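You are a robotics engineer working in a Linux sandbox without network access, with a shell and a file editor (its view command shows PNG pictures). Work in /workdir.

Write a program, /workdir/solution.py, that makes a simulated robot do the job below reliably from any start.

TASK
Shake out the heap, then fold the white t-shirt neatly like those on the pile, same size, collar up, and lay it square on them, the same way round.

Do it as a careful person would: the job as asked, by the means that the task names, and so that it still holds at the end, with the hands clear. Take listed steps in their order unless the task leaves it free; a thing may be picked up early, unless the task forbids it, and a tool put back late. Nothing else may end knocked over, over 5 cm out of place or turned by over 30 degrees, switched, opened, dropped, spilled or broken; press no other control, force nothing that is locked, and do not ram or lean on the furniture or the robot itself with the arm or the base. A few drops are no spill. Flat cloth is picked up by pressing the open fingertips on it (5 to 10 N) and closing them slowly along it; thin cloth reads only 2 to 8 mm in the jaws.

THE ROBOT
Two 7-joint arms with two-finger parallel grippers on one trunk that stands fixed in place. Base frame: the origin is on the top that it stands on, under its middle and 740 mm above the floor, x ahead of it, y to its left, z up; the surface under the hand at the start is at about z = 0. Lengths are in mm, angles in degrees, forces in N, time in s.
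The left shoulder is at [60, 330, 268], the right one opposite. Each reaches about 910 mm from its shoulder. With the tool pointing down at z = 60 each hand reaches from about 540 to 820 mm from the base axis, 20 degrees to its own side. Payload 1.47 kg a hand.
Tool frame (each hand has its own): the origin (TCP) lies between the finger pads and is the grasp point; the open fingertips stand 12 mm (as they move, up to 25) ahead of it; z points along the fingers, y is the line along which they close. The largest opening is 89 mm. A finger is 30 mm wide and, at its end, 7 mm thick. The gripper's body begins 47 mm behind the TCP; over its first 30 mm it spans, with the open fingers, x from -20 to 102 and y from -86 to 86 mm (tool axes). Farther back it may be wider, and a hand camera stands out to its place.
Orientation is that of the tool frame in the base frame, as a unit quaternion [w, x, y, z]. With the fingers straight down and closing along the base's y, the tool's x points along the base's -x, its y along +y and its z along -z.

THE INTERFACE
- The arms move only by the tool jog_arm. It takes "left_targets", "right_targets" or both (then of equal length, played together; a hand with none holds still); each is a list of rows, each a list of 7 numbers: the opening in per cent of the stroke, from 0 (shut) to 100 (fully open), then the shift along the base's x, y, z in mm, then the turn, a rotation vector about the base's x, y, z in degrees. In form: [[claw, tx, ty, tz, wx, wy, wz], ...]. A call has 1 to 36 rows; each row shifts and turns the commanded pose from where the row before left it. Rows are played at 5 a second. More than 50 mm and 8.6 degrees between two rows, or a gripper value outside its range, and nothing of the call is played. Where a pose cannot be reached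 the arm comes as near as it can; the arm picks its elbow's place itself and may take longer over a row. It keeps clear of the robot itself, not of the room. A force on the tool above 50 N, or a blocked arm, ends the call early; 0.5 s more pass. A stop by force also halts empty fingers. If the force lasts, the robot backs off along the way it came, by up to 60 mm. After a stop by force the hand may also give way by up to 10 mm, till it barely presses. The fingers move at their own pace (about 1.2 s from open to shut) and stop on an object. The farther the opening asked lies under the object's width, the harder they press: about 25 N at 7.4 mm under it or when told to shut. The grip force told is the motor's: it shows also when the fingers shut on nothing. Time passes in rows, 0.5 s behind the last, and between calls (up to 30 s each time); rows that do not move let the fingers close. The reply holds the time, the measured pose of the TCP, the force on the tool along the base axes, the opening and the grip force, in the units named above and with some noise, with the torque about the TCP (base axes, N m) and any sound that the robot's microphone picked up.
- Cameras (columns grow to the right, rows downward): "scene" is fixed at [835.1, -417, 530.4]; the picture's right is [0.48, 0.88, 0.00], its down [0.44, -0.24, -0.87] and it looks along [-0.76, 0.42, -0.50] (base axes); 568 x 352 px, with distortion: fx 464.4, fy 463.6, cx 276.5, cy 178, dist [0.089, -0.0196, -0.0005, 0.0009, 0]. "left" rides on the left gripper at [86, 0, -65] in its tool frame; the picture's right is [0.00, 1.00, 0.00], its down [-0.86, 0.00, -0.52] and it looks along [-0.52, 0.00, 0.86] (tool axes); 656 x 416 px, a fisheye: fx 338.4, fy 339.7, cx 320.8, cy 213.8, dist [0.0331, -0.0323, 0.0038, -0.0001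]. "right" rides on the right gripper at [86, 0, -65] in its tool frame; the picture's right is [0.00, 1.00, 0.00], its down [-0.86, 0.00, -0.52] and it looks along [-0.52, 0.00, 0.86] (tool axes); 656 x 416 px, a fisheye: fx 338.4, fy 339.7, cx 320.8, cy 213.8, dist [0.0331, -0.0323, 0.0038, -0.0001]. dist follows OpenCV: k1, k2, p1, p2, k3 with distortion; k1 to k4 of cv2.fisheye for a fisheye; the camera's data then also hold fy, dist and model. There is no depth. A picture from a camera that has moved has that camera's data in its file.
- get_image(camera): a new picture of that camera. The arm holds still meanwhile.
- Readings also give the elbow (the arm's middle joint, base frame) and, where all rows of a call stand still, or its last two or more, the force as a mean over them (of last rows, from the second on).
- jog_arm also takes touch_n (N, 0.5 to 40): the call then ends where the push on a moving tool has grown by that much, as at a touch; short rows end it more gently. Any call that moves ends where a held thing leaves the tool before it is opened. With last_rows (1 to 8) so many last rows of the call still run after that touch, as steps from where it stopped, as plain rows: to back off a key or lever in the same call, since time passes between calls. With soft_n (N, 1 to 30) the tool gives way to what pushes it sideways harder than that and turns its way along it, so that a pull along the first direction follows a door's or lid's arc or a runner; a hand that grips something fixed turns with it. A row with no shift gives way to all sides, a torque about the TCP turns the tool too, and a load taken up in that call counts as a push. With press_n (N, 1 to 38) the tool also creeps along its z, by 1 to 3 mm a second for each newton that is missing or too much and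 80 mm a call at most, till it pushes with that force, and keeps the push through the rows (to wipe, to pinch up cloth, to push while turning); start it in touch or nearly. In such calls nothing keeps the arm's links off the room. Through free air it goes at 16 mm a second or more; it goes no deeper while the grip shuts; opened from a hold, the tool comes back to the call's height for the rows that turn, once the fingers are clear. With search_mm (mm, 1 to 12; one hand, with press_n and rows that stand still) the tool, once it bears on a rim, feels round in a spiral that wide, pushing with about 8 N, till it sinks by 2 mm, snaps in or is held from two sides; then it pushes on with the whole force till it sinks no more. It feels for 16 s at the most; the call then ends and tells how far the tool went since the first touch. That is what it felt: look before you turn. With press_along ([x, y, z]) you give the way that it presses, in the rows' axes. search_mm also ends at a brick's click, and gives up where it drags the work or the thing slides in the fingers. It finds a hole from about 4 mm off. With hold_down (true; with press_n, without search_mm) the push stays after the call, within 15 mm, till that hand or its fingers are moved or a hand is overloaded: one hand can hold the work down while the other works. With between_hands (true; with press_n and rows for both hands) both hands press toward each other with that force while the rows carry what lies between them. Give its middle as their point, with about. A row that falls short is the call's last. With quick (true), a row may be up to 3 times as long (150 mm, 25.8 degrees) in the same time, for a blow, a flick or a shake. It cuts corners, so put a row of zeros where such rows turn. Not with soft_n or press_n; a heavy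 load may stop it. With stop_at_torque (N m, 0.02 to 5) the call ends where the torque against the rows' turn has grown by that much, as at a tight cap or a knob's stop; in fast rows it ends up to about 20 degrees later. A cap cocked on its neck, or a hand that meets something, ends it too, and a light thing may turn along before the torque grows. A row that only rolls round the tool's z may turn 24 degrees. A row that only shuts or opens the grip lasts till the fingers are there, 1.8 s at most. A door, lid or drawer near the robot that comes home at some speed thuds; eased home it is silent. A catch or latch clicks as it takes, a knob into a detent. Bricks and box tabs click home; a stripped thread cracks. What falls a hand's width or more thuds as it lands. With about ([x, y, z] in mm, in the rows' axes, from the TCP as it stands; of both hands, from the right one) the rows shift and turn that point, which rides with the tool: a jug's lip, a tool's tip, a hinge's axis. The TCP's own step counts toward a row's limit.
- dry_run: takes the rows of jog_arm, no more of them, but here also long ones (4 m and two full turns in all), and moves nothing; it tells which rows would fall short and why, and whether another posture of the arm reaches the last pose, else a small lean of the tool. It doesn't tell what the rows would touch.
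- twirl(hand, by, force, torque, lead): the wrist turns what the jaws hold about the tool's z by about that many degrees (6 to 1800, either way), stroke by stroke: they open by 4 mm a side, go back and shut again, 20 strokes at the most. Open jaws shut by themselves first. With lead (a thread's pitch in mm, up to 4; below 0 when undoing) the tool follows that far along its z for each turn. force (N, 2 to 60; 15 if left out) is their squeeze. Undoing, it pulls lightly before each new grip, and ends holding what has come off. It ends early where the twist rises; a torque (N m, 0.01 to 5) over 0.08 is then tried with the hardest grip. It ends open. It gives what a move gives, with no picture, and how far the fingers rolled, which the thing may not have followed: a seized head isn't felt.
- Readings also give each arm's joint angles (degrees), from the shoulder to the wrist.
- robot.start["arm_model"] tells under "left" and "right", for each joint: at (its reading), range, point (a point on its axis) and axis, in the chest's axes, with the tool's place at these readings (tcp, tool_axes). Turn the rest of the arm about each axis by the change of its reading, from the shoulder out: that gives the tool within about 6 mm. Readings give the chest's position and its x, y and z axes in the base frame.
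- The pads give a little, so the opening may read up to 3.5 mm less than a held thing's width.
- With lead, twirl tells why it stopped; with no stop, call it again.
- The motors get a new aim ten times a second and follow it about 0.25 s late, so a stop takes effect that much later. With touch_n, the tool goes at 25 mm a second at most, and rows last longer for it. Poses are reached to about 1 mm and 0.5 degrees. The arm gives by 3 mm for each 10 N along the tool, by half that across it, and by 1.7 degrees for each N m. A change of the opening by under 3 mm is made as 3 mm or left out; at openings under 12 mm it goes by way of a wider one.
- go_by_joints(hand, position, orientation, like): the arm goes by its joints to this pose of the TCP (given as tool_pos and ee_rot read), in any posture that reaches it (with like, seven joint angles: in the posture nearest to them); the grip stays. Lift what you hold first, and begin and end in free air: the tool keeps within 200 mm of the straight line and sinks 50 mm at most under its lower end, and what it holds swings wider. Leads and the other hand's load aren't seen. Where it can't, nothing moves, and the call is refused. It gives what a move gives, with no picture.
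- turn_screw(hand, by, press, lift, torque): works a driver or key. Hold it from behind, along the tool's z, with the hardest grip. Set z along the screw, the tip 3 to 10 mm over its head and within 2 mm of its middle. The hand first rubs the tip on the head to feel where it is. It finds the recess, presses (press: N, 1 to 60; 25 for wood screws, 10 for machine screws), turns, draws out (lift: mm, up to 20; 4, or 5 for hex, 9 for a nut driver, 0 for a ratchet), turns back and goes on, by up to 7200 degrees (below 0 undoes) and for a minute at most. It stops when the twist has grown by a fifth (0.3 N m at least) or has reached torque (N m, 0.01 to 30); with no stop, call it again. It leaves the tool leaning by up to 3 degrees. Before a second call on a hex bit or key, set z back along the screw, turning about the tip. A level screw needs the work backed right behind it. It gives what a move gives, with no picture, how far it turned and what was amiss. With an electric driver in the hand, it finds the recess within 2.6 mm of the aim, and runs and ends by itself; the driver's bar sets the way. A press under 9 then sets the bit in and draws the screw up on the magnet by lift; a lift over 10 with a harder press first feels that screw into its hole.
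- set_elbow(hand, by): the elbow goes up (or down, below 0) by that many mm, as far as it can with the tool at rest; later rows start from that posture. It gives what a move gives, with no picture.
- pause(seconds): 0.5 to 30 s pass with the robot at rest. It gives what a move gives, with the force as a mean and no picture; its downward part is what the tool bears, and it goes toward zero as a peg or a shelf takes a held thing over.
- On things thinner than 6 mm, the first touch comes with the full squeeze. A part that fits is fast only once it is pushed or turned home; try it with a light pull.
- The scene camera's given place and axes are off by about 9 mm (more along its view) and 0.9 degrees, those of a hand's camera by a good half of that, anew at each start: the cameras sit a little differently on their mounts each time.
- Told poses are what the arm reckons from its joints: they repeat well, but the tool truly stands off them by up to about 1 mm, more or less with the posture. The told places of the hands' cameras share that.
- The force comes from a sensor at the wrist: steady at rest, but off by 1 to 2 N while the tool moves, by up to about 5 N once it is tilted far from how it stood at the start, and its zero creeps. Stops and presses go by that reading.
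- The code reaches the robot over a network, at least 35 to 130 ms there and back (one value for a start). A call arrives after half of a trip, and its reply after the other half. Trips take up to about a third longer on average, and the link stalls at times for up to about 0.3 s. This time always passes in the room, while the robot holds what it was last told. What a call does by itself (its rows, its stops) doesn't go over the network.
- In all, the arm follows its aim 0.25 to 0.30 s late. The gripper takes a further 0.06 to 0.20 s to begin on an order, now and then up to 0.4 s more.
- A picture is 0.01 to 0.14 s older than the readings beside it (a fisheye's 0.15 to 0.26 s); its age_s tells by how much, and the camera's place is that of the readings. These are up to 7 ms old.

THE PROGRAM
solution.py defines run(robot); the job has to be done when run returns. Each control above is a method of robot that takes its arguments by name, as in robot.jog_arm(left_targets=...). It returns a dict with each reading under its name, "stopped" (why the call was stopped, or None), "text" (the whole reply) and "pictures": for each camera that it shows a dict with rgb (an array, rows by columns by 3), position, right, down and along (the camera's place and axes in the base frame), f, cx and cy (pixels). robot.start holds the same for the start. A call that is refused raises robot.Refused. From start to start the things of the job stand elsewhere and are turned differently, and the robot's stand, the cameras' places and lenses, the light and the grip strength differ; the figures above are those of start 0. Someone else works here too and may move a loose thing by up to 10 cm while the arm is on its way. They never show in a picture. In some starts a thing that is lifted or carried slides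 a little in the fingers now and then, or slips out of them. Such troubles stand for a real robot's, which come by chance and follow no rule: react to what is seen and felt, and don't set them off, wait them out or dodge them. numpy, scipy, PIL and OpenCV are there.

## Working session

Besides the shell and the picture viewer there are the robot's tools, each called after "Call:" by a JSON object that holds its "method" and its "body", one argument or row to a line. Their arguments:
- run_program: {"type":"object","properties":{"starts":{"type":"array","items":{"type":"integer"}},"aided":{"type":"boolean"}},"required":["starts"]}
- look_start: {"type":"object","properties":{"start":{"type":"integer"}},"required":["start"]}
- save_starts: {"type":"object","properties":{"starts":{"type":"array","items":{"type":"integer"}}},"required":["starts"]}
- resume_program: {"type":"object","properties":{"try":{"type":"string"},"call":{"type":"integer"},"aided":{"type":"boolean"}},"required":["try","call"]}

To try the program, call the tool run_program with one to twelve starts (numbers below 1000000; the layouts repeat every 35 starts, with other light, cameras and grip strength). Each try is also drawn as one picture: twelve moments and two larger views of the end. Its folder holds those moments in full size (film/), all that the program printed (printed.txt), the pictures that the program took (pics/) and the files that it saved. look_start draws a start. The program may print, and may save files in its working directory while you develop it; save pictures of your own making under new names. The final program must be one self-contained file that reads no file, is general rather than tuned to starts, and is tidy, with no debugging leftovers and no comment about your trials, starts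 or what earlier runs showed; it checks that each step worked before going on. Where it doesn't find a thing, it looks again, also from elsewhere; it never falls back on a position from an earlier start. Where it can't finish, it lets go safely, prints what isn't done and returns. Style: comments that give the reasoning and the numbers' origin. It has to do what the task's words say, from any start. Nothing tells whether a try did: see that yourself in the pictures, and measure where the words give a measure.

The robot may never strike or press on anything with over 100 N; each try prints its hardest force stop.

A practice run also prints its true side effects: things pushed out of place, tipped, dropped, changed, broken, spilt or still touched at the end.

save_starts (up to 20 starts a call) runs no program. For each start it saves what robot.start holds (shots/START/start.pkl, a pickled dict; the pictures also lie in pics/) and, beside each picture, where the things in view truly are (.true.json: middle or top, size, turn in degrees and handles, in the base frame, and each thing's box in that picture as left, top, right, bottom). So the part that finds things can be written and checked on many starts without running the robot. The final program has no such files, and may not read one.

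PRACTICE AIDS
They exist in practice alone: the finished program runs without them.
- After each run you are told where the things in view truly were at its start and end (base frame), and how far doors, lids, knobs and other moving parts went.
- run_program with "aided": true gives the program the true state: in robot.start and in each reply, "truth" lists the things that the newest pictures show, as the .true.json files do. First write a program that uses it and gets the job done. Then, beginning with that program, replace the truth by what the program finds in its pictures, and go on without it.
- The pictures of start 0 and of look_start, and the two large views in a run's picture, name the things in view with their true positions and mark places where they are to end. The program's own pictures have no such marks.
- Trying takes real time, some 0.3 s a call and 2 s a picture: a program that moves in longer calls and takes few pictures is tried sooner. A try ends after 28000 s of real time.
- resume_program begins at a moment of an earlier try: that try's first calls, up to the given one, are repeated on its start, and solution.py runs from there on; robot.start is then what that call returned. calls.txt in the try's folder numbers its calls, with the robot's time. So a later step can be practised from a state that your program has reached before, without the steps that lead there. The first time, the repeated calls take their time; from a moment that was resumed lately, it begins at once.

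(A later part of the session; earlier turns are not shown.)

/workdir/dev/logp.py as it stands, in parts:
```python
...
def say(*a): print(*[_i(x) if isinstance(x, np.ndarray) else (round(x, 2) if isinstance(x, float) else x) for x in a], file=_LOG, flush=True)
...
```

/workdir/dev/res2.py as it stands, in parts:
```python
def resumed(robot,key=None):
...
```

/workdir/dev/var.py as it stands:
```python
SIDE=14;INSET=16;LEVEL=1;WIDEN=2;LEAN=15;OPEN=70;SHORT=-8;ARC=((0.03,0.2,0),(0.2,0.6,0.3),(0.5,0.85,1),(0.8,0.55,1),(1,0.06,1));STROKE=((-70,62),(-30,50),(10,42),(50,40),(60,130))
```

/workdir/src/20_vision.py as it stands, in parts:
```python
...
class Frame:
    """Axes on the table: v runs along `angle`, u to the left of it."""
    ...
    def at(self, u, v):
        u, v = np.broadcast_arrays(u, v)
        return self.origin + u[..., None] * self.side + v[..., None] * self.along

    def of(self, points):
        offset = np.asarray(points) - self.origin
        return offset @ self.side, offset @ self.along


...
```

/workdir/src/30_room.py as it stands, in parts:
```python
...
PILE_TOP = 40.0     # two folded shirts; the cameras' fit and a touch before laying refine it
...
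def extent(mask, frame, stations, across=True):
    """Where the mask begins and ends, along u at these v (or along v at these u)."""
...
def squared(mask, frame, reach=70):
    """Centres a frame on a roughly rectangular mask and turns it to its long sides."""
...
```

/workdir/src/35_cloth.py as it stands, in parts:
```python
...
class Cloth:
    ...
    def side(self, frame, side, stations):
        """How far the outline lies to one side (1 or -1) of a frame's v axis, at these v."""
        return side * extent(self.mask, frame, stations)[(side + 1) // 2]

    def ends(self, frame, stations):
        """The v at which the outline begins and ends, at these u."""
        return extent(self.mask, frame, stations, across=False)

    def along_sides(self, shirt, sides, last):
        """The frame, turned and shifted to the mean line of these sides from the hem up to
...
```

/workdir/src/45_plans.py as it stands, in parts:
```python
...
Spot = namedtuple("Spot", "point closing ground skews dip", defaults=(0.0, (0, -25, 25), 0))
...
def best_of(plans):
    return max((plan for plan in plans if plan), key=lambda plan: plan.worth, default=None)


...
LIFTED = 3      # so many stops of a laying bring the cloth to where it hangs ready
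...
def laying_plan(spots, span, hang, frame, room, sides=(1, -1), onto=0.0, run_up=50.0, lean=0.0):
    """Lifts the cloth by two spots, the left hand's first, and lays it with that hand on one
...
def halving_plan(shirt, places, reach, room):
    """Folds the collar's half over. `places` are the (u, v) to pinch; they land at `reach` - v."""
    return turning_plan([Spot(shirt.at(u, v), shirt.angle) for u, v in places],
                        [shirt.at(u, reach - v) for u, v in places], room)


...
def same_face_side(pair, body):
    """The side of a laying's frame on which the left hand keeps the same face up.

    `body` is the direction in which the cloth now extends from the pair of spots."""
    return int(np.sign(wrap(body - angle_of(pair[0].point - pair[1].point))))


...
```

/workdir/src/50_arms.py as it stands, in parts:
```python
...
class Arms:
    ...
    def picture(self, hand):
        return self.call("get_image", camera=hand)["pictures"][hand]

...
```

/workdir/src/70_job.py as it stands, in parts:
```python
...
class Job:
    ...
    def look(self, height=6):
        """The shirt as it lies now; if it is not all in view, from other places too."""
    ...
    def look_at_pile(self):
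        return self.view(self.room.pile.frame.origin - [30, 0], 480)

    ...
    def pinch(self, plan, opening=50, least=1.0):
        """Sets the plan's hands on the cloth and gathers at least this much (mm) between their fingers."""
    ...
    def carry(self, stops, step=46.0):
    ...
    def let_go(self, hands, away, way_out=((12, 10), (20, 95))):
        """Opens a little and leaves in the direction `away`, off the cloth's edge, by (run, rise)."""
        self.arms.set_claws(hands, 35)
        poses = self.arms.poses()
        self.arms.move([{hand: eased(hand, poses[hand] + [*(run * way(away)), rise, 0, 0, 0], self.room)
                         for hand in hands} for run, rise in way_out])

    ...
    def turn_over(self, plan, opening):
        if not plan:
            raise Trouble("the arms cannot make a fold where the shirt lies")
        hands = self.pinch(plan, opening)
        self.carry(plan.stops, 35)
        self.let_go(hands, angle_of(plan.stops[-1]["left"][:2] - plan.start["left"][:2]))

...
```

```bash
cd /workdir; cat dev/e34.py dev/e33.py dev/e32.py dev/e31.py; cat dev/var.sh dev/mk.sh dev/res2.py dev/lib2.py; cat dev/zoom.py
```

```text
def measure(j,angle):
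    cloth=j.look(16); F,w,l=squared(cloth.mask,Frame(cloth.middle,angle)); u,v=F.of(cloth.edge)
    l2=v.max()+l/2; F=Frame(F.at(0,(l2-l)/2),F.angle)
    say('packet',F.origin,F.angle,float(w),float(l),float(l2), np.ptp(F.of(cloth.edge),axis=1), 'widths', np.diff(extent(cloth.mask,F,np.arange(-100,101,25)),axis=0)); return cloth,F,(w,l2)
def stroke(j,hand,F):
    # F: origin at the hinge's middle, v toward the collar
    A=j.arms; p=A.pose(hand); o=OTHER[hand]
    q=lambda v,z: eased(hand,[*F.at(0,v),z,p[3],0,0],j.room)
    A.travel({hand:q(-70,HOVER),o:rests(o,j.room)[0]})
    A.move([{hand:q(v,z)} for v,z in STROKE],25)
@guarded
def run(robot):
    j,key=resumed(robot,'017:11'); shirt=Frame([440,200],252)
    cloth=j.look(10); pile=j.room.pile
    shirt,edges=cloth.along_sides(shirt,(1,-1),430)
    neck,length=shirt.of(cloth.neck(shirt))
    across=edges[:,-1]+[-SIDE,SIDE]; vs=cloth.ends(shirt,across)[1]-INSET; vs[:]=vs.min() if LEVEL else vs; places=list(zip(across,vs))
    say('places',np.array(places),'len',float(length),'edges',edges[:,-1],shirt.origin,shirt.angle)
    reach=length+SHORT
    spots=[Spot(shirt.at(u,v),shirt.angle) for u,v in places]; lands=[shirt.at(u+np.sign(u)*WIDEN,reach-v) for u,v in places]
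    paths=[]
    for spot,landing in zip(spots,lands):
        move=landing-spot.point
        paths.append([[*(spot.point+share*move),FINGER+8+rise*norm(move)/2,0,*(-tilt*LEAN*unit(move)),1] for share,rise,tilt in ARC])
    plan=best_of(plan_for(dict(zip(hands,zip(spots,paths))),j.room) for hands in (HANDS,HANDS[::-1]))
    j.turn_over(plan,OPEN); j.arms.picture('scene')
    stroke(j,'left',Frame(np.mean(lands,0),shirt.angle+180))
    cloth,F,size=measure(j,shirt.angle+180)
    j.view(F.origin-[40,0],420)
def measure(j,angle):
    cloth=j.look(16); F,w,l=squared(cloth.mask,Frame(cloth.middle,angle)); u,v=F.of(cloth.edge)
    l2=v.max()+l/2; F=Frame(F.at(0,(l2-l)/2),F.angle)
    say('packet',F.origin,F.angle,float(w),float(l),float(l2), np.ptp(F.of(cloth.edge),axis=1), 'widths', np.diff(extent(cloth.mask,F,np.arange(-100,101,25)),axis=0)); return cloth,F,(w,l2)
def roll(j,F,size):
    spots=fold_spots(F,size); D=BACK
    arc=[(-30,80,0),(-D/2,HIGH,0),(-D,HIGH,0),(-D+150,HIGH+15,.5),(-D+310,HIGH,1),(-D+385,75,1),(-D+425,36,1)]
    paths=[[[*(s.point+v*F.along),z,0,*(-t*20*F.along),1] for v,z,t in arc] for s in spots]
    plan=best_of(plan_for(dict(zip(hands,zip(spots,paths))),j.room) for hands in (HANDS,HANDS[::-1]))
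    for s in plan.stops: say(s['left'],s['right'])
    hands=j.pinch(plan,OPEN,4); j.carry(plan.stops,40); j.arms.picture('scene'); j.let_go(hands,F.angle,((12,6),(25,8),(28,95)))
def collar_carry(j,cloth,F,size,goal,onto):
    us=[side*(cloth.side(F,side,[size[1]/2-65])[0]-18) for side in (1,-1)]
    vs=cloth.ends(F,us)[1]-INSET; say('collar spots',np.array(us),vs)
    spots=[Spot(F.at(u,v),F.angle,6) for u,v in zip(us,vs)]; hang=vs.mean()-GATHER+size[1]/2
    laid=Frame(goal.at(np.mean(us),vs.mean()-GATHER),goal.angle)
    plan=best_of(laying_plan(pair,us[0]-us[1]+4,hang,laid,j.room,[same_face_side(pair,F.angle+180)],onto,10,0) for pair in (spots,spots[::-1]))
    if not plan: return None
    for s in plan.stops: say(s['left'],s['right'])
    hands=j.pinch(plan,OPEN2,4)
    j.carry(plan.stops[:LIFTED],40); j.arms.picture('scene')
    j.carry(plan.stops[LIFTED:],35); j.arms.picture('scene')
    j.let_go(hands,goal.angle,((8,8),(20,10),(22,95))); return True
@guarded
def run(robot):
    j,key=resumed(robot,'017:11'); pile=j.room.pile; R=j.room
    cloth,F,size=measure(j,ANGLE)
    if ROLL:
        roll(j,F,size); cloth,F,size=measure(j,ANGLE+180)
    if CARRY and not collar_carry(j,cloth,F,size,pile.frame,PILE_TOP+10):
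        for a in (150,140,130,120):
            if collar_carry(j,cloth,F,size,Frame([370,0],a),0): break
        cloth,F,size=measure(j,a)
        collar_carry(j,cloth,F,size,pile.frame,PILE_TOP+10)
    if CARRY: j.look_at_pile(); j.arms.picture('scene')
def measure(j,angle):
    cloth=j.look(16); F,w,l=squared(cloth.mask,Frame(cloth.middle,angle)); u,v=F.of(cloth.edge)
    l2=v.max()+l/2; F=Frame(F.at(0,(l2-l)/2),F.angle)
    say('packet',F.origin,F.angle,float(w),float(l),float(l2), np.ptp(F.of(cloth.edge),axis=1)); return F,(w,l2)
def move_it(j,plan,pull=()):
    for s in plan.stops: say(s['left'],s['right'])
    hands=j.pinch(plan,OPEN,4)
    j.carry(plan.stops[:LIFTED],40); j.arms.picture('scene')
    j.carry(plan.stops[LIFTED:],35); j.arms.picture('scene')
    away=angle_of(plan.stops[-1]['left'][:2]-plan.stops[-2]['left'][:2]); near=j.room.pile.hand
    if pull:
        j.let_go([OTHER[near]],away,((4,10),(0,95))); j.carry(pull,30); hands=[near]
    j.let_go(hands,away,((8,10),(8,95)))
@guarded
def run(robot):
    j,key=resumed(robot,'017:11'); pile=j.room.pile; R=j.room
    F,size=measure(j,ANGLE)
    if STAGE:
        for st in stations(R):
            plan=moving_plan(F,size,FLIP,st,R)
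            if plan and plan.worth>0 and stacking_plan(lying_in(st,size),size,False,LAND,R): break
        say('station',st.origin,st.angle,'expect',lying_in(st,size).origin)
        move_it(j,plan)
        F,size=measure(j,st.angle+180)
    move_it(j,*stacking_plan(F,size,FLIP and not STAGE,LAND,R))
    j.look_at_pile(); j.arms.picture('scene')
@guarded
def run(robot):
    j,key=resumed(robot,'017:11'); shirt=Frame([440,200],252); pile=j.room.pile
    if HALVE:
        cloth=j.look(10)
        shirt,edges=cloth.along_sides(shirt,(1,-1),430)
        neck,length=shirt.of(cloth.neck(shirt))
        across=edges[:,0]+[-17,17]; places=list(zip(across,cloth.ends(shirt,across)[0]+8))
        say('places',np.array(places),'len',float(length),'edges',edges[:,0],shirt.origin,shirt.angle)
        j.turn_over(halving_plan(shirt,places,length-35,j.room),56)
    cloth=j.look(16); F,w,l=squared(cloth.mask,Frame(cloth.middle,shirt.angle)); say('packet',F.origin,F.angle,float(w),float(l), np.ptp(F.of(cloth.edge),axis=1))
    u,v=F.of(cloth.edge)
    us=[side*(cloth.side(F,side,[-l/2+30])[0]-SIDE) for side in (1,-1)]
    spots=[Spot(F.at(a,b+INSET),F.angle,6) for a,b in zip(us,cloth.ends(F,us)[0])]
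    hang=np.ptp(v)-BITE
    goal=Frame(pile.frame.at(0,-(np.ptp(v)/2-BITE)),pile.frame.angle+180)
    plans=[laying_plan(pair,us[0]-us[1]+WIDEN,hang,goal,j.room,[-same_face_side(pair,F.angle)],PILE_TOP+10) for pair in (spots,spots[::-1])]
    say('plans',[p and float(p.worth) for p in plans]); plan=best_of(plans)
    for s in plan.stops: say(s['left'],s['right'])
    hands=j.pinch(plan,OPEN,4)
    j.carry(plan.stops[:LIFTED],40); j.arms.picture('scene')
    j.carry(plan.stops[LIFTED:],35); j.arms.picture('scene')
    j.let_go(hands,goal.angle)
    j.look_at_pile(); j.arms.picture('scene')
#!/bin/sh
# dev/var.sh eNN "A=1;B=2"
cd /workdir; echo "$2" > dev/var.py; dev/mk.sh dev/ctxdata.py dev/res2.py dev/lib2.py dev/var.py dev/$1.py
#!/bin/sh
cd /workdir; cat src/*.py dev/logp.py "$@" > solution.py; python3 -m py_compile solution.py
def resumed(robot,key=None):
    W=[t for t in robot.start['truth'] if 'white' in t['name']][0]
    if not key: d,key=min((norm(np.subtract(c,W['centre']))+norm(np.subtract(k,W['neck'])),a) for a in CTX if a!='model' for n,c,k in CTX[a]['states'])
    C=CTX[key]; say('ctx',key)
    robot.start.setdefault('arm_model',CTX['model']); j=Job(robot); j.eye=C['eye']; j.mount[j.eye]=np.array(C['mount']); R=Room.__new__(Room)
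    un=lambda b:np.unpackbits(np.frombuffer(b,np.uint8))[:MIDDLE.size].reshape(MIDDLE.shape)>0
    R.shunned=[]; R.table=un(C['table']); R.on_table=depth_in(R.table); R.off_basket=-depth_in(un(C['basket'])); R.walls=[(np.array(o),x) for o,x in C['walls']]
    p=C['pile']; R.set_pile(Pile(Frame(p[0],p[1]),p[2],p[3],np.array(p[4]),p[5])); j.room=j.arms.room=R
    for h in HANDS: j.arms.claw[h]=round(robot.start[h+'_width']/0.888) if robot.start[h+'_width']>15 else 0
    return j,key
def guarded(f):
    def run(robot):
        try: f(robot)
        except Exception as e:
            import traceback; say(traceback.format_exc()); print('CRASH',repr(e))
    return run
def trail(c0,a0,c1,a1,L,k0=0.4,k1=0.6,n=24):
    d=norm(c1-c0); P=np.array([c0,c0+k0*d*way(a0),c1-k1*d*way(a1),c1]); t=np.linspace(0,1,n)[:,None]
    c=(1-t)**3*P[0]+3*t*(1-t)**2*P[1]+3*t*t*(1-t)*P[2]+t**3*P[3]; D=np.diff(P,axis=0); T=unit((1-t)**2*D[0]+2*t*(1-t)*D[1]+t*t*D[2])
    return c+L*T, np.unwrap(angle_of(T),period=360)
def grab(j,hand,point,closing,opening,other,yaw=None,ground=4,turn=0):
    ys=yaws_for(hand,point,closing); mid=heading(hand,point)+180; y=min(ys,key=lambda y:abs(y+turn/2-mid)) if yaw is None else yaw
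    st=np.array([*point,ground+PINCH_HEIGHT,y,0,0]); ov=eased(hand,st+[0,0,90,0,0,0],j.room)
    j.pinch(Plan(0,{hand:ov,OTHER[hand]:np.array(other,float)},{hand:st},[]),opening); return y
def top(j,guess,z=16):
    cloth=j.look(z); P,w,l=squared(cloth.mask,Frame(cloth.middle,guess)); say('packet',P.origin,P.angle,w,l); return P,w,l
# top views of all eye pictures of a run, in the shirt's frame, with ticks.  zoom.py NNN [z]
import sys; sys.path.insert(0,'/workdir/dev')
from off import *; from fin import local,marks
ims=[]
for a in sys.argv[1:]:
  k,*ns=a.split('@'); k,*st=k.split(':')
  for run in sorted(glob.glob(f'/workdir/runs/{k}_start{st[0] if st else "*"}')):
    for l in looks(run):
        if l['cam']=='scene' or ns and str(l['n']) not in ns[0].split(','): continue
        W=l['truth']['white']; c=np.array(W['centre'],float); on=c[2]>40; ang=S.angle_of(np.array(W['neck'][:2])-c[:2]); F=S.Frame(c[:2],ang)
        if on: G=l['truth']['grey']; F=S.Frame(G['centre'][:2],G['yaw']+90)
        im,to=local(l['shot'],F,54 if on else 14,170,1.15)
        cv2.polylines(im,[to(F.at(np.array([-1,1,1,-1])*107.5,np.array([-1,-1,1,1])*122))],True,(0,0,255),1); marks(im,to,l); cv2.putText(im,f"{run[14:].replace('_start',':')}@{l['n']} top {W['top_z']:.0f}",(2,14),0,.5,(0,255,255),1); ims.append(im)
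sheet(ims,min(len(ims),4),'/workdir/out/a.png')
```

```bash
cd /workdir; ls runs | tail -20; ls runs/044_start11 runs/044_start11/pics; tail -20 runs/044_start11/calls.txt; cat runs/044_start11/log.txt
```

```text
036_start9
037_start18
037_start19
037_start20
037_start21
037_start23
037_start24
037_start25
037_start26
037_start29
037_start31
037_start32
037_start34
038_start11
039_start11
040_start11
041_start11
042_start11
043_start11
044_start11
runs/044_start11:
calls.txt
film
film.png
log.txt
looks.pkl
pics
printed.txt
solution.py

runs/044_start11/pics:
160_right.json
160_right.png
162_right.json
162_right.png
175_scene.json
175_scene.png
182_right.json
182_right.png
185_right.json
185_right.png
131 267.7 s go_by_joints
132 269.1 s jog_arm
133 270.1 s jog_arm
134 272.1 s jog_arm
135 275.0 s jog_arm
136 279.5 s jog_arm
137 281.1 s go_by_joints
138 282.3 s jog_arm
139 284.5 s jog_arm
140 285.9 s jog_arm
141 286.0 s get_image
142 288.4 s go_by_joints
143 290.0 s go_by_joints
144 293.2 s jog_arm
145 295.5 s go_by_joints
146 297.6 s go_by_joints
147 299.2 s jog_arm
148 299.2 s get_image
149 301.2 s go_by_joints
150 301.2 s get_image
ctx 017:11
1 [2] t=262 go_by_joints<travel L[382,330,520,180,5,0] w31.5 F[-1,0,0] e1 R[300,0,630,180,29,5] w88.5 F[0,0,0] e1 
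2 t=262 pic right own [421,203,6] [488,198,13] [403,-145,12] [324,-159,21] neck [308,-244,2] top 40.0
places [87,444,-79,444] len 487.47 edges [101,-93] [456,217] 251.11
  pinch 12.06 ('r', [394, -231, 42, 161, -13, 5]) ('l', [237, -177, 42, 161, 13, -5])
3 [6] t=265 go_by_joints<travel L[237,-178,130,161,13,-4] w31.5 F[-1,0,0] e2 R[300,0,630,180,28,5] w88.5 F[0,0,0] e1 
4 [8] t=268 go_by_joints<travel L[237,-178,130,161,13,-5] w31.5 F[0,1,0] e2 R[394,-232,130,161,-13,4] w88.5 F[0,0,0] e1 
5 [9] t=269 pinch<turn_over L[237,-178,130,161,13,-5] w62.4 F[0,1,0] e2 R[394,-231,130,161,-13,4] w62.4 F[0,0,0] e1 
6 [12] t=270 pinch<turn_over L[237,-177,43,161,14,-4] w62.4 F[0,0,0] e1 R[394,-231,42,161,-14,5] w62.4 F[0,0,0] e1 
7 [23] t=272 pinch<turn_over L[237,-178,28,161,14,-4] w63.6 F[0,2,7] e1 R[395,-230,25,161,-13,5] w63.6 F[0,1,6] e0 
8 [41] t=275 pinch<turn_over L[237,-178,32,161,13,-5] w6.9 F[-1,1,6] e1 R[396,-230,31,161,-13,5] w6.3 F[1,1,7] e1 
9 [65] t=280 carry<turn_over L[348,153,116,161,7,-18] w6.9 F[0,1,0] e88 R[507,96,118,161,-12,-4] w6.0 F[0,0,0] e19 
10 [74] t=281 go_by_joints<reset_elbows L[348,152,116,161,7,-18] w6.9 F[-1,0,0] e11 R[507,96,117,161,-12,-4] w6.0 F[0,1,0] e19 
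11 [81] t=282 carry<turn_over L[368,211,42,161,3,-17] w7.2 F[0,-1,3] e9 R[526,154,44,161,-6,3] w6.0 F[0,0,2] e20 
12 [94] t=284 let_go<turn_over L[368,211,40,161,3,-17] w31.2 F[0,0,0] e8 R[526,153,42,161,-6,3] w31.2 F[0,0,0] e20 
13 [102] t=286 let_go<turn_over L[374,231,136,161,3,-17] w31.2 F[-1,0,0] e31 R[533,174,138,161,-2,8] w31.2 F[0,1,0] e19 
14 t=286 pic scene own [417,193,5] [491,190,9] [494,98,9] [418,151,9] neck [446,167,32] top 53.0
15 [107] t=288 go_by_joints<travel L[374,230,136,161,3,-17] w31.2 F[-1,0,0] e31 R[380,-330,520,180,5,0] w31.2 F[0,0,0] e1 
16 [108] t=290 go_by_joints<travel L[425,115,130,161,0,0] w31.2 F[0,0,0] e1 R[380,-331,519,180,5,0] w31.2 F[0,0,0] e1 
17 [119] t=293 stroke L[467,240,131,161,0,0] w31.2 F[0,0,0] e1 R[380,-330,519,180,5,0] w31.2 F[0,0,0] e0 
18 [121] t=296 go_by_joints<travel L[380,330,519,180,5,0] w31.2 F[0,0,0] e1 R[380,-330,519,180,5,0] w31.2 F[0,0,0] e0 
19 [123] t=298 go_by_joints<travel L[380,330,520,180,5,0] w31.2 F[0,0,0] e1 R[299,1,630,180,28,5] w31.2 F[0,0,0] e1 
20 [124] t=299 hold_eye<view L[380,330,520,180,5,0] w31.2 F[-1,0,0] e1 R[300,0,630,180,28,5] w88.8 F[0,0,0] e1 
21 t=299 pic right own [417,194,6] [491,190,6] [494,99,9] [418,151,9] neck [468,230,2] top 48.0
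packet [428,130] 431.05 208.0 237.0 255.38 [211,260] widths [208,211,209,210,209,202,202,200,161]
22 [126] t=301 go_by_joints<travel L[380,331,520,180,5,0] w31.2 F[0,0,0] e1 R[388,130,419,180,25,0] w88.8 F[0,0,0] e1 
23 t=301 pic right own [417,194,6] [491,190,6] [494,99,9] [418,151,9] neck [468,230,2] top 48.0
```

```bash
cd /workdir; export OMP_NUM_THREADS=1 OPENBLAS_NUM_THREADS=1; cat dev/var.py; python3 dev/zoom.py 041 042 043 044; cat shots/0/pics/*scene*.true.json 2>/dev/null | head -80 || ls shots
```

```text
SIDE=14;INSET=16;LEVEL=1;WIDEN=2;LEAN=15;OPEN=70;SHORT=-8;ARC=((0.03,0.2,0),(0.2,0.6,0.3),(0.5,0.85,1),(0.8,0.55,1),(1,0.06,1));STROKE=((-70,62),(-30,50),(10,42),(50,40),(60,130))
{"time_s": 0.0, "things": [{"name": "white t-shirt", "centre": [418.0, -172.0, 37.0], "corners": [[517.0, -235.0, 18.0], [453.0, -77.0, 5.0], [331.0, -97.0, 11.0], [363.0, -247.0, 3.0]], "top_z": 134.0, "own_corners": [[498.0, -176.0, 1.0], [418.0, -195.0, 1.0], [400.0, -71.0, 1.0], [476.0, -243.0, 3.0]], "lies_open": 0.16, "neck": [334.0, -112.0, 2.0], "box": [211, 242, 346, 356]}, {"name": "folded grey t-shirt", "centre": [448.0, -506.0, 31.0], "size": [215.0, 244.0, 21.0], "yaw": 97.0, "tilt": 0, "foot_top_z": [21.0, 41.0], "box": [26, 344, 90, 359]}, {"name": "folded black t-shirt", "centre": [446.0, -502.0, 10.0], "size": [215.0, 244.0, 21.0], "yaw": 94.0, "tilt": 0, "foot_top_z": [-2.0, 22.0]}]}
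```

View /workdir/out/a.png

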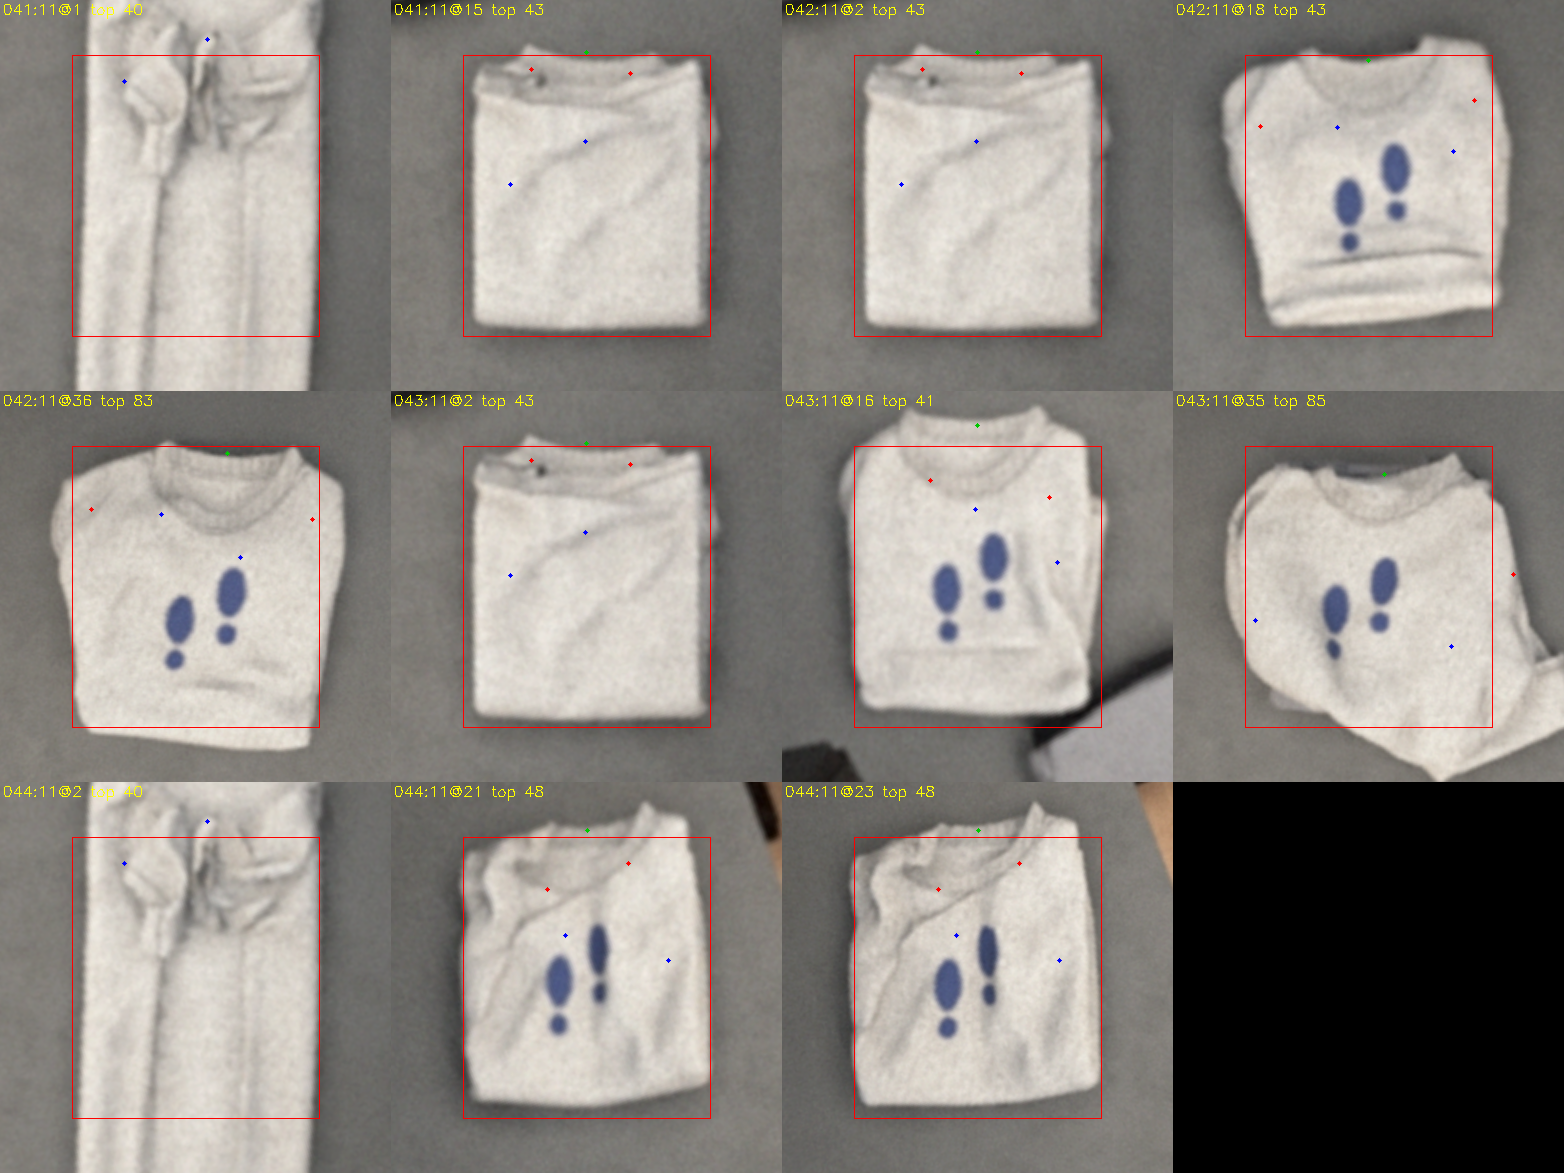

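```bash
cd /workdir; export OMP_NUM_THREADS=1 OPENBLAS_NUM_THREADS=1
cat runs/041_start11/log.txt | cut -c1-200; cat dev/t12.py dev/rooms.py; cat dev/off.py; cat dev/logp.py
cat > dev/e35.py <<'E'
def measure(j,angle):
    cloth=j.look(16); F,w,l=squared(cloth.mask,Frame(cloth.middle,angle)); u,v=F.of(cloth.edge)
    l2=v.max()+l/2; F=Frame(F.at(0,(l2-l)/2),F.angle)
    say('packet',F.origin,F.angle,float(w),float(l),float(l2), np.ptp(F.of(cloth.edge),axis=1), 'widths', np.diff(extent(cloth.mask,F,np.arange(-100,101,25)),axis=0)); return cloth,F,(w,l2)
def open_carry(j,cloth,F,size,goal,onto,flip):
    us=np.array([side*(cloth.side(F,side,[size[1]/2-65])[0]-SIDE) for side in (1,-1)])
    say('end profile',cloth.ends(F,np.arange(-90,91,15))[1])
    vs=cloth.ends(F,us)[1]-INSET; say('collar spots',np.array(us),vs)
    spots=[Spot(F.at(u,v),F.angle,6) for u,v in zip(us,vs)]; hang=vs.mean()-GATHER+size[1]/2
    laid=Frame(goal.at(0,vs.mean()-GATHER),goal.angle)
    plan=best_of(laying_plan(pair,us[0]-us[1]+4,hang,laid,j.room,[same_face_side(pair,F.angle+180)*(-1 if flip else 1)],onto,10,0) for pair in (spots,spots[::-1]))
    if not plan: return None
    for s in plan.stops: say(s['left'],s['right'])
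    hands=j.pinch(plan,OPEN,3)
    j.carry(plan.stops[:LIFTED],40); j.arms.picture('scene')
    j.carry(plan.stops[LIFTED:],35); j.arms.picture('scene')
    j.let_go(hands,goal.angle,OUT); return True
@guarded
def run(robot):
    j,key=resumed(robot,'017:11'); shirt=Frame([440,200],252); pile=j.room.pile
    if HALVE is not None:
        cloth=j.look(10)
        shirt,edges=cloth.along_sides(shirt,(1,-1),430)
        neck,length=shirt.of(cloth.neck(shirt))
        across=edges[:,0]+[-17,17]; places=list(zip(across,cloth.ends(shirt,across)[0]+8))
        j.turn_over(halving_plan(shirt,places,length+HALVE,j.room),56)
    cloth,F,size=measure(j,252)
    if not open_carry(j,cloth,F,size,pile.frame,PILE_TOP+10,True):
        for a in (150,130,110,90,72):
            if open_carry(j,cloth,F,size,Frame([370,20],a),0,True): break
        cloth,F,size=measure(j,a)
    else: j.look_at_pile()
    j.arms.picture('scene')
E
dev/var.sh e35 "HALVE=None;SIDE=24;INSET=16;OPEN=66;GATHER=10;OUT=((8,8),(20,10),(22,95))"
```

```text
ctx 017:11
1 t=261 pic right own [421,203,6] [488,198,13] [403,-145,12] [324,-159,21] neck [308,-244,2] top 40.0
places [80,2,-79,6] len 485.48 edges [97,-96] [455,215] 251.08
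  pinch 3.15 ('l', [530, 187, 42, 161, -13, 5]) ('r', [378, 235, 42, 341, 26, -9])
2 [4] t=264 go_by_joints<travel L[380,330,520,180,5,0] w31.5 F[0,0,0] e1 R[369,-247,520,195,5,1] w88.5 F[0,0,0] e1 
3 [6] t=266 go_by_joints<travel L[380,330,520,180,5,0] w31.5 F[0,0,0] e1 R[378,235,130,341,26,-9] w88.5 F[0,0,0] e5 
4 [7] t=269 go_by_joints<travel L[530,187,130,161,-13,4] w31.5 F[0,0,0] e2 R[379,235,130,341,26,-9] w88.5 F[0,0,0] e5 
5 [8] t=271 pinch<turn_over L[530,187,130,161,-13,4] w49.5 F[0,0,0] e2 R[379,235,130,341,26,-9] w49.5 F[0,0,0] e5 
6 [10] t=272 pinch<turn_over L[530,188,42,161,-14,5] w49.5 F[0,0,0] e3 R[378,236,42,341,27,-9] w49.5 F[0,0,-1] e5 
7 [18] t=274 pinch<turn_over L[531,187,28,161,-13,4] w50.1 F[-2,1,7] e3 R[379,236,30,341,27,-9] w50.4 F[-1,-1,7] e4 
8 [26] t=276 pinch<turn_over L[532,186,30,161,-13,4] w2.7 F[0,-1,6] e3 R[378,236,32,341,27,-9] w3.6 F[0,-2,7] e5 
9 [49] t=281 carry<turn_over L[384,-233,43,161,2,8] w2.7 F[-1,0,0] e18 R[236,-180,42,341,10,-9] w3.3 F[1,1,1] e24 
10 [58] t=283 let_go<turn_over L[384,-234,42,161,2,8] w30.3 F[-1,0,0] e19 R[236,-180,42,341,10,-9] w31.2 F[0,0,0] e23 
11 [64] t=285 let_go<turn_over L[378,-251,136,161,2,8] w30.3 F[0,0,0] e14 R[230,-200,137,341,10,-9] w31.2 F[0,0,0] e47 
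12 [66] t=288 go_by_joints<travel L[380,331,519,180,5,0] w30.9 F[0,0,0] e0 R[230,-199,136,341,10,-9] w31.2 F[0,0,0] e47 
13 [68] t=291 go_by_joints<travel L[381,331,519,180,5,0] w30.9 F[0,0,0] e1 R[300,1,630,180,29,5] w31.2 F[0,0,0] e0 
14 [69] t=293 hold_eye<view L[381,331,519,180,5,0] w30.9 F[0,0,0] e1 R[300,1,630,180,29,5] w88.8 F[0,0,0] e0 
15 t=293 pic right own [272,-203,18] [353,-230,20] [398,-139,9] [325,-157,12] neck [303,-231,2] top 43.0
packet [334,-112] 252.65 201.0 232.0 [209,244]
plans [None, None]
Traceback (most recent call last):
  File "solution.py", line 1933, in run
    try: f(robot)
         ~^^^^^^^
  File "solution.py", line 1966, in run
    for s in plan.stops: say(s['left'],s['right'])
             ^^^^^^^^^^
AttributeError: 'NoneType' object has no attribute 'stops'

import sys,time; sys.path.insert(0,'/workdir/dev')
from off import *; from rooms import room_of
for s in map(int,sys.argv[1:]) if len(sys.argv)>1 else range(35):
    R=room_of(s); t=time.time(); st=S.stations(R)[0]; L=S.landings(R); t=time.time()-t
    out=[]
    for l in L[:4]:
        p=S.stacking_plan(S.lying_in(st,S.FOLDED),S.FOLDED,False,l,R); out.append((tuple(l),round(p[0].worth),round(S.norm(p[0].stops[-1][S.OTHER[R.pile.hand]][4:]))))
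    print(s,f'{t:.0f}s',st.origin.round(),st.angle,out,flush=True)
from off import *
def from_dict(C):
    R=S.Room.__new__(S.Room); un=lambda b:np.unpackbits(np.frombuffer(b,np.uint8))[:S.MIDDLE.size].reshape(S.MIDDLE.shape)>0
    R.table=un(C['table']); R.on_table=S.depth_in(R.table); b=un(C['basket']); R.off_basket=-S.depth_in(b) if b.any() else np.full(b.shape,999.); R.walls=[(np.array(o),x) for o,x in C['walls']]; R.shunned=[]
    p=C['pile']; R.set_pile(S.Pile(S.Frame(p[0],p[1]),p[2],p[3],np.array(p[4]),p[5])); return R
def room_of(s):
    f=sorted(glob.glob(f'/workdir/runs/*_start{s}/room.pkl'))
    if f: return from_dict(pickle.load(open(f[0],'rb')))
    L=looks(f'/workdir/runs/015_start{s}'); eye=L[-1]['cam']; first=[l for l in L if l['cam']==eye][0]['shot'].remounted(L[-1]['mount'])
    room=S.Room([L[-2]['shot'],L[-1]['shot'],first]); room.set_pile(S.find_pile(S.Map(L[-2]['shot'],40,room.table),room.table) or S.find_pile(S.Map(first,40,room.table),room.table)); return room
import sys,glob,pickle,json,numpy as np,cv2,types,os
sys.path.insert(0,'/workdir/dev')
from cam import load; from sheet import sheet
S=types.ModuleType('S'); exec(compile(''.join(open(f).read() for f in sorted(glob.glob('/workdir/src/*.py'))),'ALL','exec'),S.__dict__)
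def looks(run,mount=None):
    L=pickle.load(open(run+'/looks.pkl','rb'))
    fs=[f for f in sorted(glob.glob(run+'/pics/*.png')) if not os.path.basename(f).startswith('000')]
    assert len(fs)>=len(L),(len(fs),len(L))
    fs=fs[-len(L):] if len(fs)>len(L) else fs
    for l,f in zip(L,fs):
        l['file']=f
        if l['cam']!='scene':
            m=l.get('mount',np.zeros(6)) if mount is None else mount[l['cam']]
            l['shot']=S.Shot(load(f),l['poses'],l['cam'],m)
    return L
def crop(im,box):
    x0,x1,y0,y1=box; g=S.GRID[0,0]
    return im[int((x0-g[0])/2):int((x1-g[0])/2),int((y0-g[1])/2):int((y1-g[1])/2)]
def colour(shot,z=0,dim=True):
    c,seen=shot.from_above(z); im=(np.exp(c)-4).clip(0,255).astype(np.uint8)[:,:,::-1].copy()
    if dim: im[~seen]//=3
    return im
def px(p): return np.round((np.asarray(p)-S.GRID[0,0])[...,::-1]/2).astype(np.int32)
def poly(im,P,c,closed=True): cv2.polylines(im,[px(P)],closed,c,1)
def dot(im,p,c,r=3): cv2.circle(im,px(p[:2]).tolist(),r,c,-1)
def cont(im,m,c): cv2.drawContours(im,cv2.findContours(m.astype(np.uint8),cv2.RETR_LIST,cv2.CHAIN_APPROX_NONE)[0],-1,c,1)
NAMES='u1 u2 elb f1 f2 f3 wr fl g190 g140 b+ b- cam fin+ fin-'.split()
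def why(tracks,room,post=None):
    out=[]; B={}
    for h in S.HANDS:
        P=tracks[h]; e,w,sp=post[h] if post else S.elbow_up(h,P); b=S.arm_balls(h,P,e,w); B[h]=b; fl,z=b[...,:2],b[...,2]
        if len(P)<2: continue
        G={'mast':S.norm(fl)-S.MAST_RADIUS,'room':room.gap(fl,z),'pile':room.over_pile(fl,z)}
        c=np.hypot(S.norm(fl-S.SHOULDER[h][:2]),np.maximum(z-268,0))-68; c[:,:7]=np.inf; G['own']=c
        G['other']=np.hypot(S.norm(fl-S.SHOULDER[S.OTHER[h]][:2]),np.maximum(z-380,0))-np.interp(z,[100,220],[68,108])
        zz=z.copy(); zz[:,-2:]=999; G['table']=zz
        for n,g in G.items():
            g=g-S.BALL_RADII; i,k=np.unravel_index(g.argmin(),g.shape); out.append((g.min(),f'{h[0]}:{n}:{NAMES[k]}@{i}/{len(P)}'))
        i=sp.argmin(); out.append((sp[i]+10,f'{h[0]}:limit@{i}/{len(P)}{P[i].round().astype(int).tolist()}'))
    g=S.norm(B['left'][:,:,None]-B['right'][:,None])-S.BALLS_APART; i,a,b=np.unravel_index(g.argmin(),g.shape); out.append((g.min(),f'pair:{NAMES[a]}-{NAMES[b]}@{i}/{len(g)}'))
    return [f'{g:.0f} {n}' for g,n in sorted(out) if g<=5]


# ---- development only: log of calls with truth
import time as _time, pickle as _pickle
_T0 = _time.time(); _LOG = open('log.txt', 'w'); TRUTH = {}; _N = [0]; _SAVED = []
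def _i(v): return str([round(float(x)) for x in np.ravel(v)]).replace(' ', '')
def say(*a): print(*[_i(x) if isinstance(x, np.ndarray) else (round(x, 2) if isinstance(x, float) else x) for x in a], file=_LOG, flush=True)
def _truth(r):
    for t in r.get('truth', []): TRUTH[t['name'].split()[-2] if 'shirt' in t['name'] else t['name']] = t
_call = Arms.call
def _logged(self, control, **k):
    import inspect
    if not _N[0]: _truth(self.robot.start)
    who = [f.function for f in inspect.stack()[1:7] if f.function not in ('jog', 'move', 'call', 'set_claws', 'picture', 'run', '<module>')][:2]
    try: r = _call(self, control, **k)
    except Exception as e:
        say('REFUSED', control, who, str(e)[:300]); raise
    _N[0] += 1; _truth(r); R = self.reading
    if control == 'get_image':
        W = TRUTH.get('white')
        say(f"{_N[0]} t={R['time']:.0f} pic {k['camera']}", *(['own', _i(W['own_corners'][0]), _i(W['own_corners'][1]), _i(W['own_corners'][2]), _i(W['own_corners'][3]), 'neck', _i(W['neck']), 'top', W['top_z']] if W and 'own_corners' in W else []))
        _SAVED.append(dict(n=_N[0], cam=k['camera'], truth=dict(TRUTH), poses=self.poses()))
        _pickle.dump(_SAVED, open('looks.pkl', 'wb'))
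    else:
        say(f"{_N[0]} [{_time.time()-_T0:.0f}] t={R['time']:.0f} {'<'.join(who)}", *[f"{h[0].upper()}{_i(self.pose(h))} w{R[h+'_width']} F{_i(R[h+'_contact_force'])} e{norm(elbow_up(h,self.pose(h)[None])[0][0]-R[h+'_elbow']):.0f}" for h in HANDS], r['stopped'] or '', *[l[:80] for l in r['text'].split('\n') if 'out of reach' in l])
    return r
Arms.call = _logged

_shot = Job.shot
def _shot2(self, hand):
    s = _shot(self, hand); _SAVED[-1]['mount'] = self.mount[hand].copy(); _pickle.dump(_SAVED, open('looks.pkl', 'wb')); return s
Job.shot = _shot2

_survey = Job.survey
def _survey2(self):
    _survey(self); R = self.room; P = R.pile; G = TRUTH.get('grey')
    _pickle.dump(dict(eye=self.eye, mount=self.mount[self.eye].tolist(), table=np.packbits(R.table).tobytes(), basket=np.packbits(R.off_basket < 0).tobytes(), walls=[(o.tolist(), float(d)) for o, d in R.walls],
        pile=(P.frame.origin.tolist(), P.frame.angle, float(P.width), float(P.length), P.ink.tolist(), float(P.light))), open('room.pkl', 'wb'))
    say('surveyed', P.frame.origin, P.frame.angle, float(P.width), float(P.length), *(['err', P.frame.origin - G['centre'][:2], float(wrap(P.frame.angle - G['yaw'] - 90))] if G else []), 'walls', [(round(float(angle_of(o))), round(d)) for o, d in R.walls])
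Job.survey = _survey2
```

Call:
{"method": "resume_program", "body": {
  "try": "041_start11",
  "call": 142,
  "aided": true
}}

```text
start 11: the program ran to its end; ended at 327 s after 19 calls; force stops 0; side effects: none; picture: runs/045_start11/film.png
truly, at the start (base frame, mm): white t-shirt middle [386.0, -70.0, 36.0], its own corners (two of the hem, then the upper outer ends) [[399.0, -139.0, 2.0], [369.0, -94.0, 2.0], [384.0, 38.0, 1.0], [463.0, -97.0, 11.0]], the middle of its top edge [393.0, -32.0, 40.0], 16% lying open; folded grey t-shirt middle [406.0, -427.0, 31.0], turned 95.0 degrees; folded black t-shirt middle [404.0, -422.0, 10.0], turned 92.0 degrees
truly, at the end (base frame, mm): white t-shirt middle [408.0, 52.0, 18.0], its own corners (two of the hem, then the upper outer ends) [[296.0, 25.0, 13.0], [296.0, 104.0, 18.0], [420.0, 107.0, 32.0], [538.0, -59.0, 4.0]], the middle of its top edge [406.0, 116.0, 53.0], 34% lying open
```

```bash
cd /workdir; export OMP_NUM_THREADS=1 OPENBLAS_NUM_THREADS=1; cut -c1-200 runs/045_start11/log.txt; python3 dev/pics.py - right,scene 480
```

```text
ctx 017:11
1 [2] t=294 go_by_joints<travel L[383,331,519,180,5,0] w30.9 F[0,0,0] e1 R[300,0,630,180,29,5] w88.8 F[0,0,0] e1 
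2 t=294 pic right own [272,-203,18] [353,-230,20] [398,-139,9] [325,-157,12] neck [303,-231,2] top 43.0
packet [332,-117] 252.43 200.0 233.0 242.27 [210,244] widths [198,196,197,200,203,197,209,196,171]
end profile [111,110,111,117,112,112,110,110,113,118,117,104,97]
collar spots [77,-81] [87,96]
end profile [111,110,111,117,112,112,110,110,113,118,117,104,97]
collar spots [77,-81] [87,96]
[380,-223,150,187,0,0] [226,-184,150,137,0,0]
[466,-94,243,225,0,0] [320,-155,243,175,0,0]
[523,23,243,262,0,0] [444,-114,243,212,0,0]
[524,25,243,262,0,0] [443,-116,243,212,0,0]
[463,60,183,262,0,0] [382,-81,183,212,0,0]
[419,85,120,262,0,0] [338,-55,120,212,0,0]
[379,108,65,262,0,0] [298,-32,65,212,0,0]
[340,131,31,262,0,0] [259,-9,31,212,0,0]
  pinch -11.17 ('l', [380, -223, 48, 187, 0, 0]) ('r', [226, -184, 48, 137, 0, 0])
3 [7] t=298 go_by_joints<travel L[382,331,519,180,5,0] w30.9 F[-1,0,0] e1 R[226,-184,135,137,0,0] w88.8 F[0,0,0] e5 
4 [10] t=301 go_by_joints<travel L[381,-223,137,187,0,0] w30.9 F[-1,1,0] e3 R[226,-184,136,138,0,0] w88.8 F[0,0,0] e5 
5 [11] t=303 pinch<open_carry L[379,-222,137,187,0,0] w58.5 F[0,1,0] e3 R[226,-184,136,138,0,0] w58.8 F[0,0,0] e5 
6 [15] t=304 pinch<open_carry L[380,-224,48,187,0,0] w58.8 F[0,0,0] e3 R[225,-184,48,137,0,0] w58.8 F[0,0,0] e5 
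7 [28] t=306 pinch<open_carry L[380,-224,29,187,0,0] w59.1 F[-1,1,4] e3 R[226,-184,31,137,0,0] w58.8 F[0,0,3] e4 
8 [56] t=309 pinch<open_carry L[379,-224,33,187,0,0] w7.5 F[-3,3,7] e3 R[229,-182,33,137,0,1] w4.8 F[4,0,7] e4 
9 [85] t=312 carry<open_carry L[524,23,238,262,0,0] w7.2 F[-1,-2,0] e18 R[442,-115,240,212,0,0] w3.9 F[1,2,0] e11 
10 t=312 pic scene own [480,-92,221] [533,4,223] [512,37,135] [519,-109,3] neck [570,15,155] top 244.0
11 [111] t=315 carry<open_carry L[342,129,36,262,1,0] w7.5 F[1,-2,8] e1 R[260,-9,33,212,0,0] w3.9 F[2,1,4] e2 
12 t=315 pic scene own [294,20,17] [351,110,20] [417,107,30] [538,-62,3] neck [402,115,44] top 57.0
13 [128] t=318 let_go<open_carry L[343,128,37,262,1,0] w31.2 F[-1,0,1] e0 R[261,-8,34,212,0,0] w31.2 F[0,0,0] e1 
14 [137] t=319 let_go<open_carry L[321,142,126,262,0,0] w31.2 F[-1,0,0] e20 R[239,1,126,212,0,0] w31.2 F[1,0,0] e1 
15 [143] t=322 go_by_joints<travel L[380,330,520,180,5,0] w31.2 F[0,0,0] e0 R[239,1,126,212,0,0] w31.2 F[0,0,0] e0 
16 [145] t=325 go_by_joints<travel L[380,330,520,180,5,0] w31.2 F[0,1,0] e1 R[300,0,630,180,29,5] w31.2 F[0,0,0] e3 
17 [146] t=326 hold_eye<view L[380,330,520,180,5,0] w31.2 F[0,0,0] e1 R[300,0,630,180,29,5] w88.8 F[0,0,0] e3 
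18 t=326 pic right own [296,25,13] [296,104,18] [420,107,32] [538,-59,4] neck [406,116,53] top 60.0
packet [397,34] 157.38 240.0 301.0 303.06 [256,321] widths [149,172,201,230,254,250,240,229,211]
19 t=326 pic scene own [296,25,13] [296,104,18] [420,107,32] [538,-59,4] neck [406,116,53] top 60.0
{'white': ([408.0, 52.0, 18.0], None, 60.0), 'grey': ([406.0, -427.0, 31.0], 95.0, None), 'black': ([404.0, -422.0, 10.0], 92.0, None)}
```

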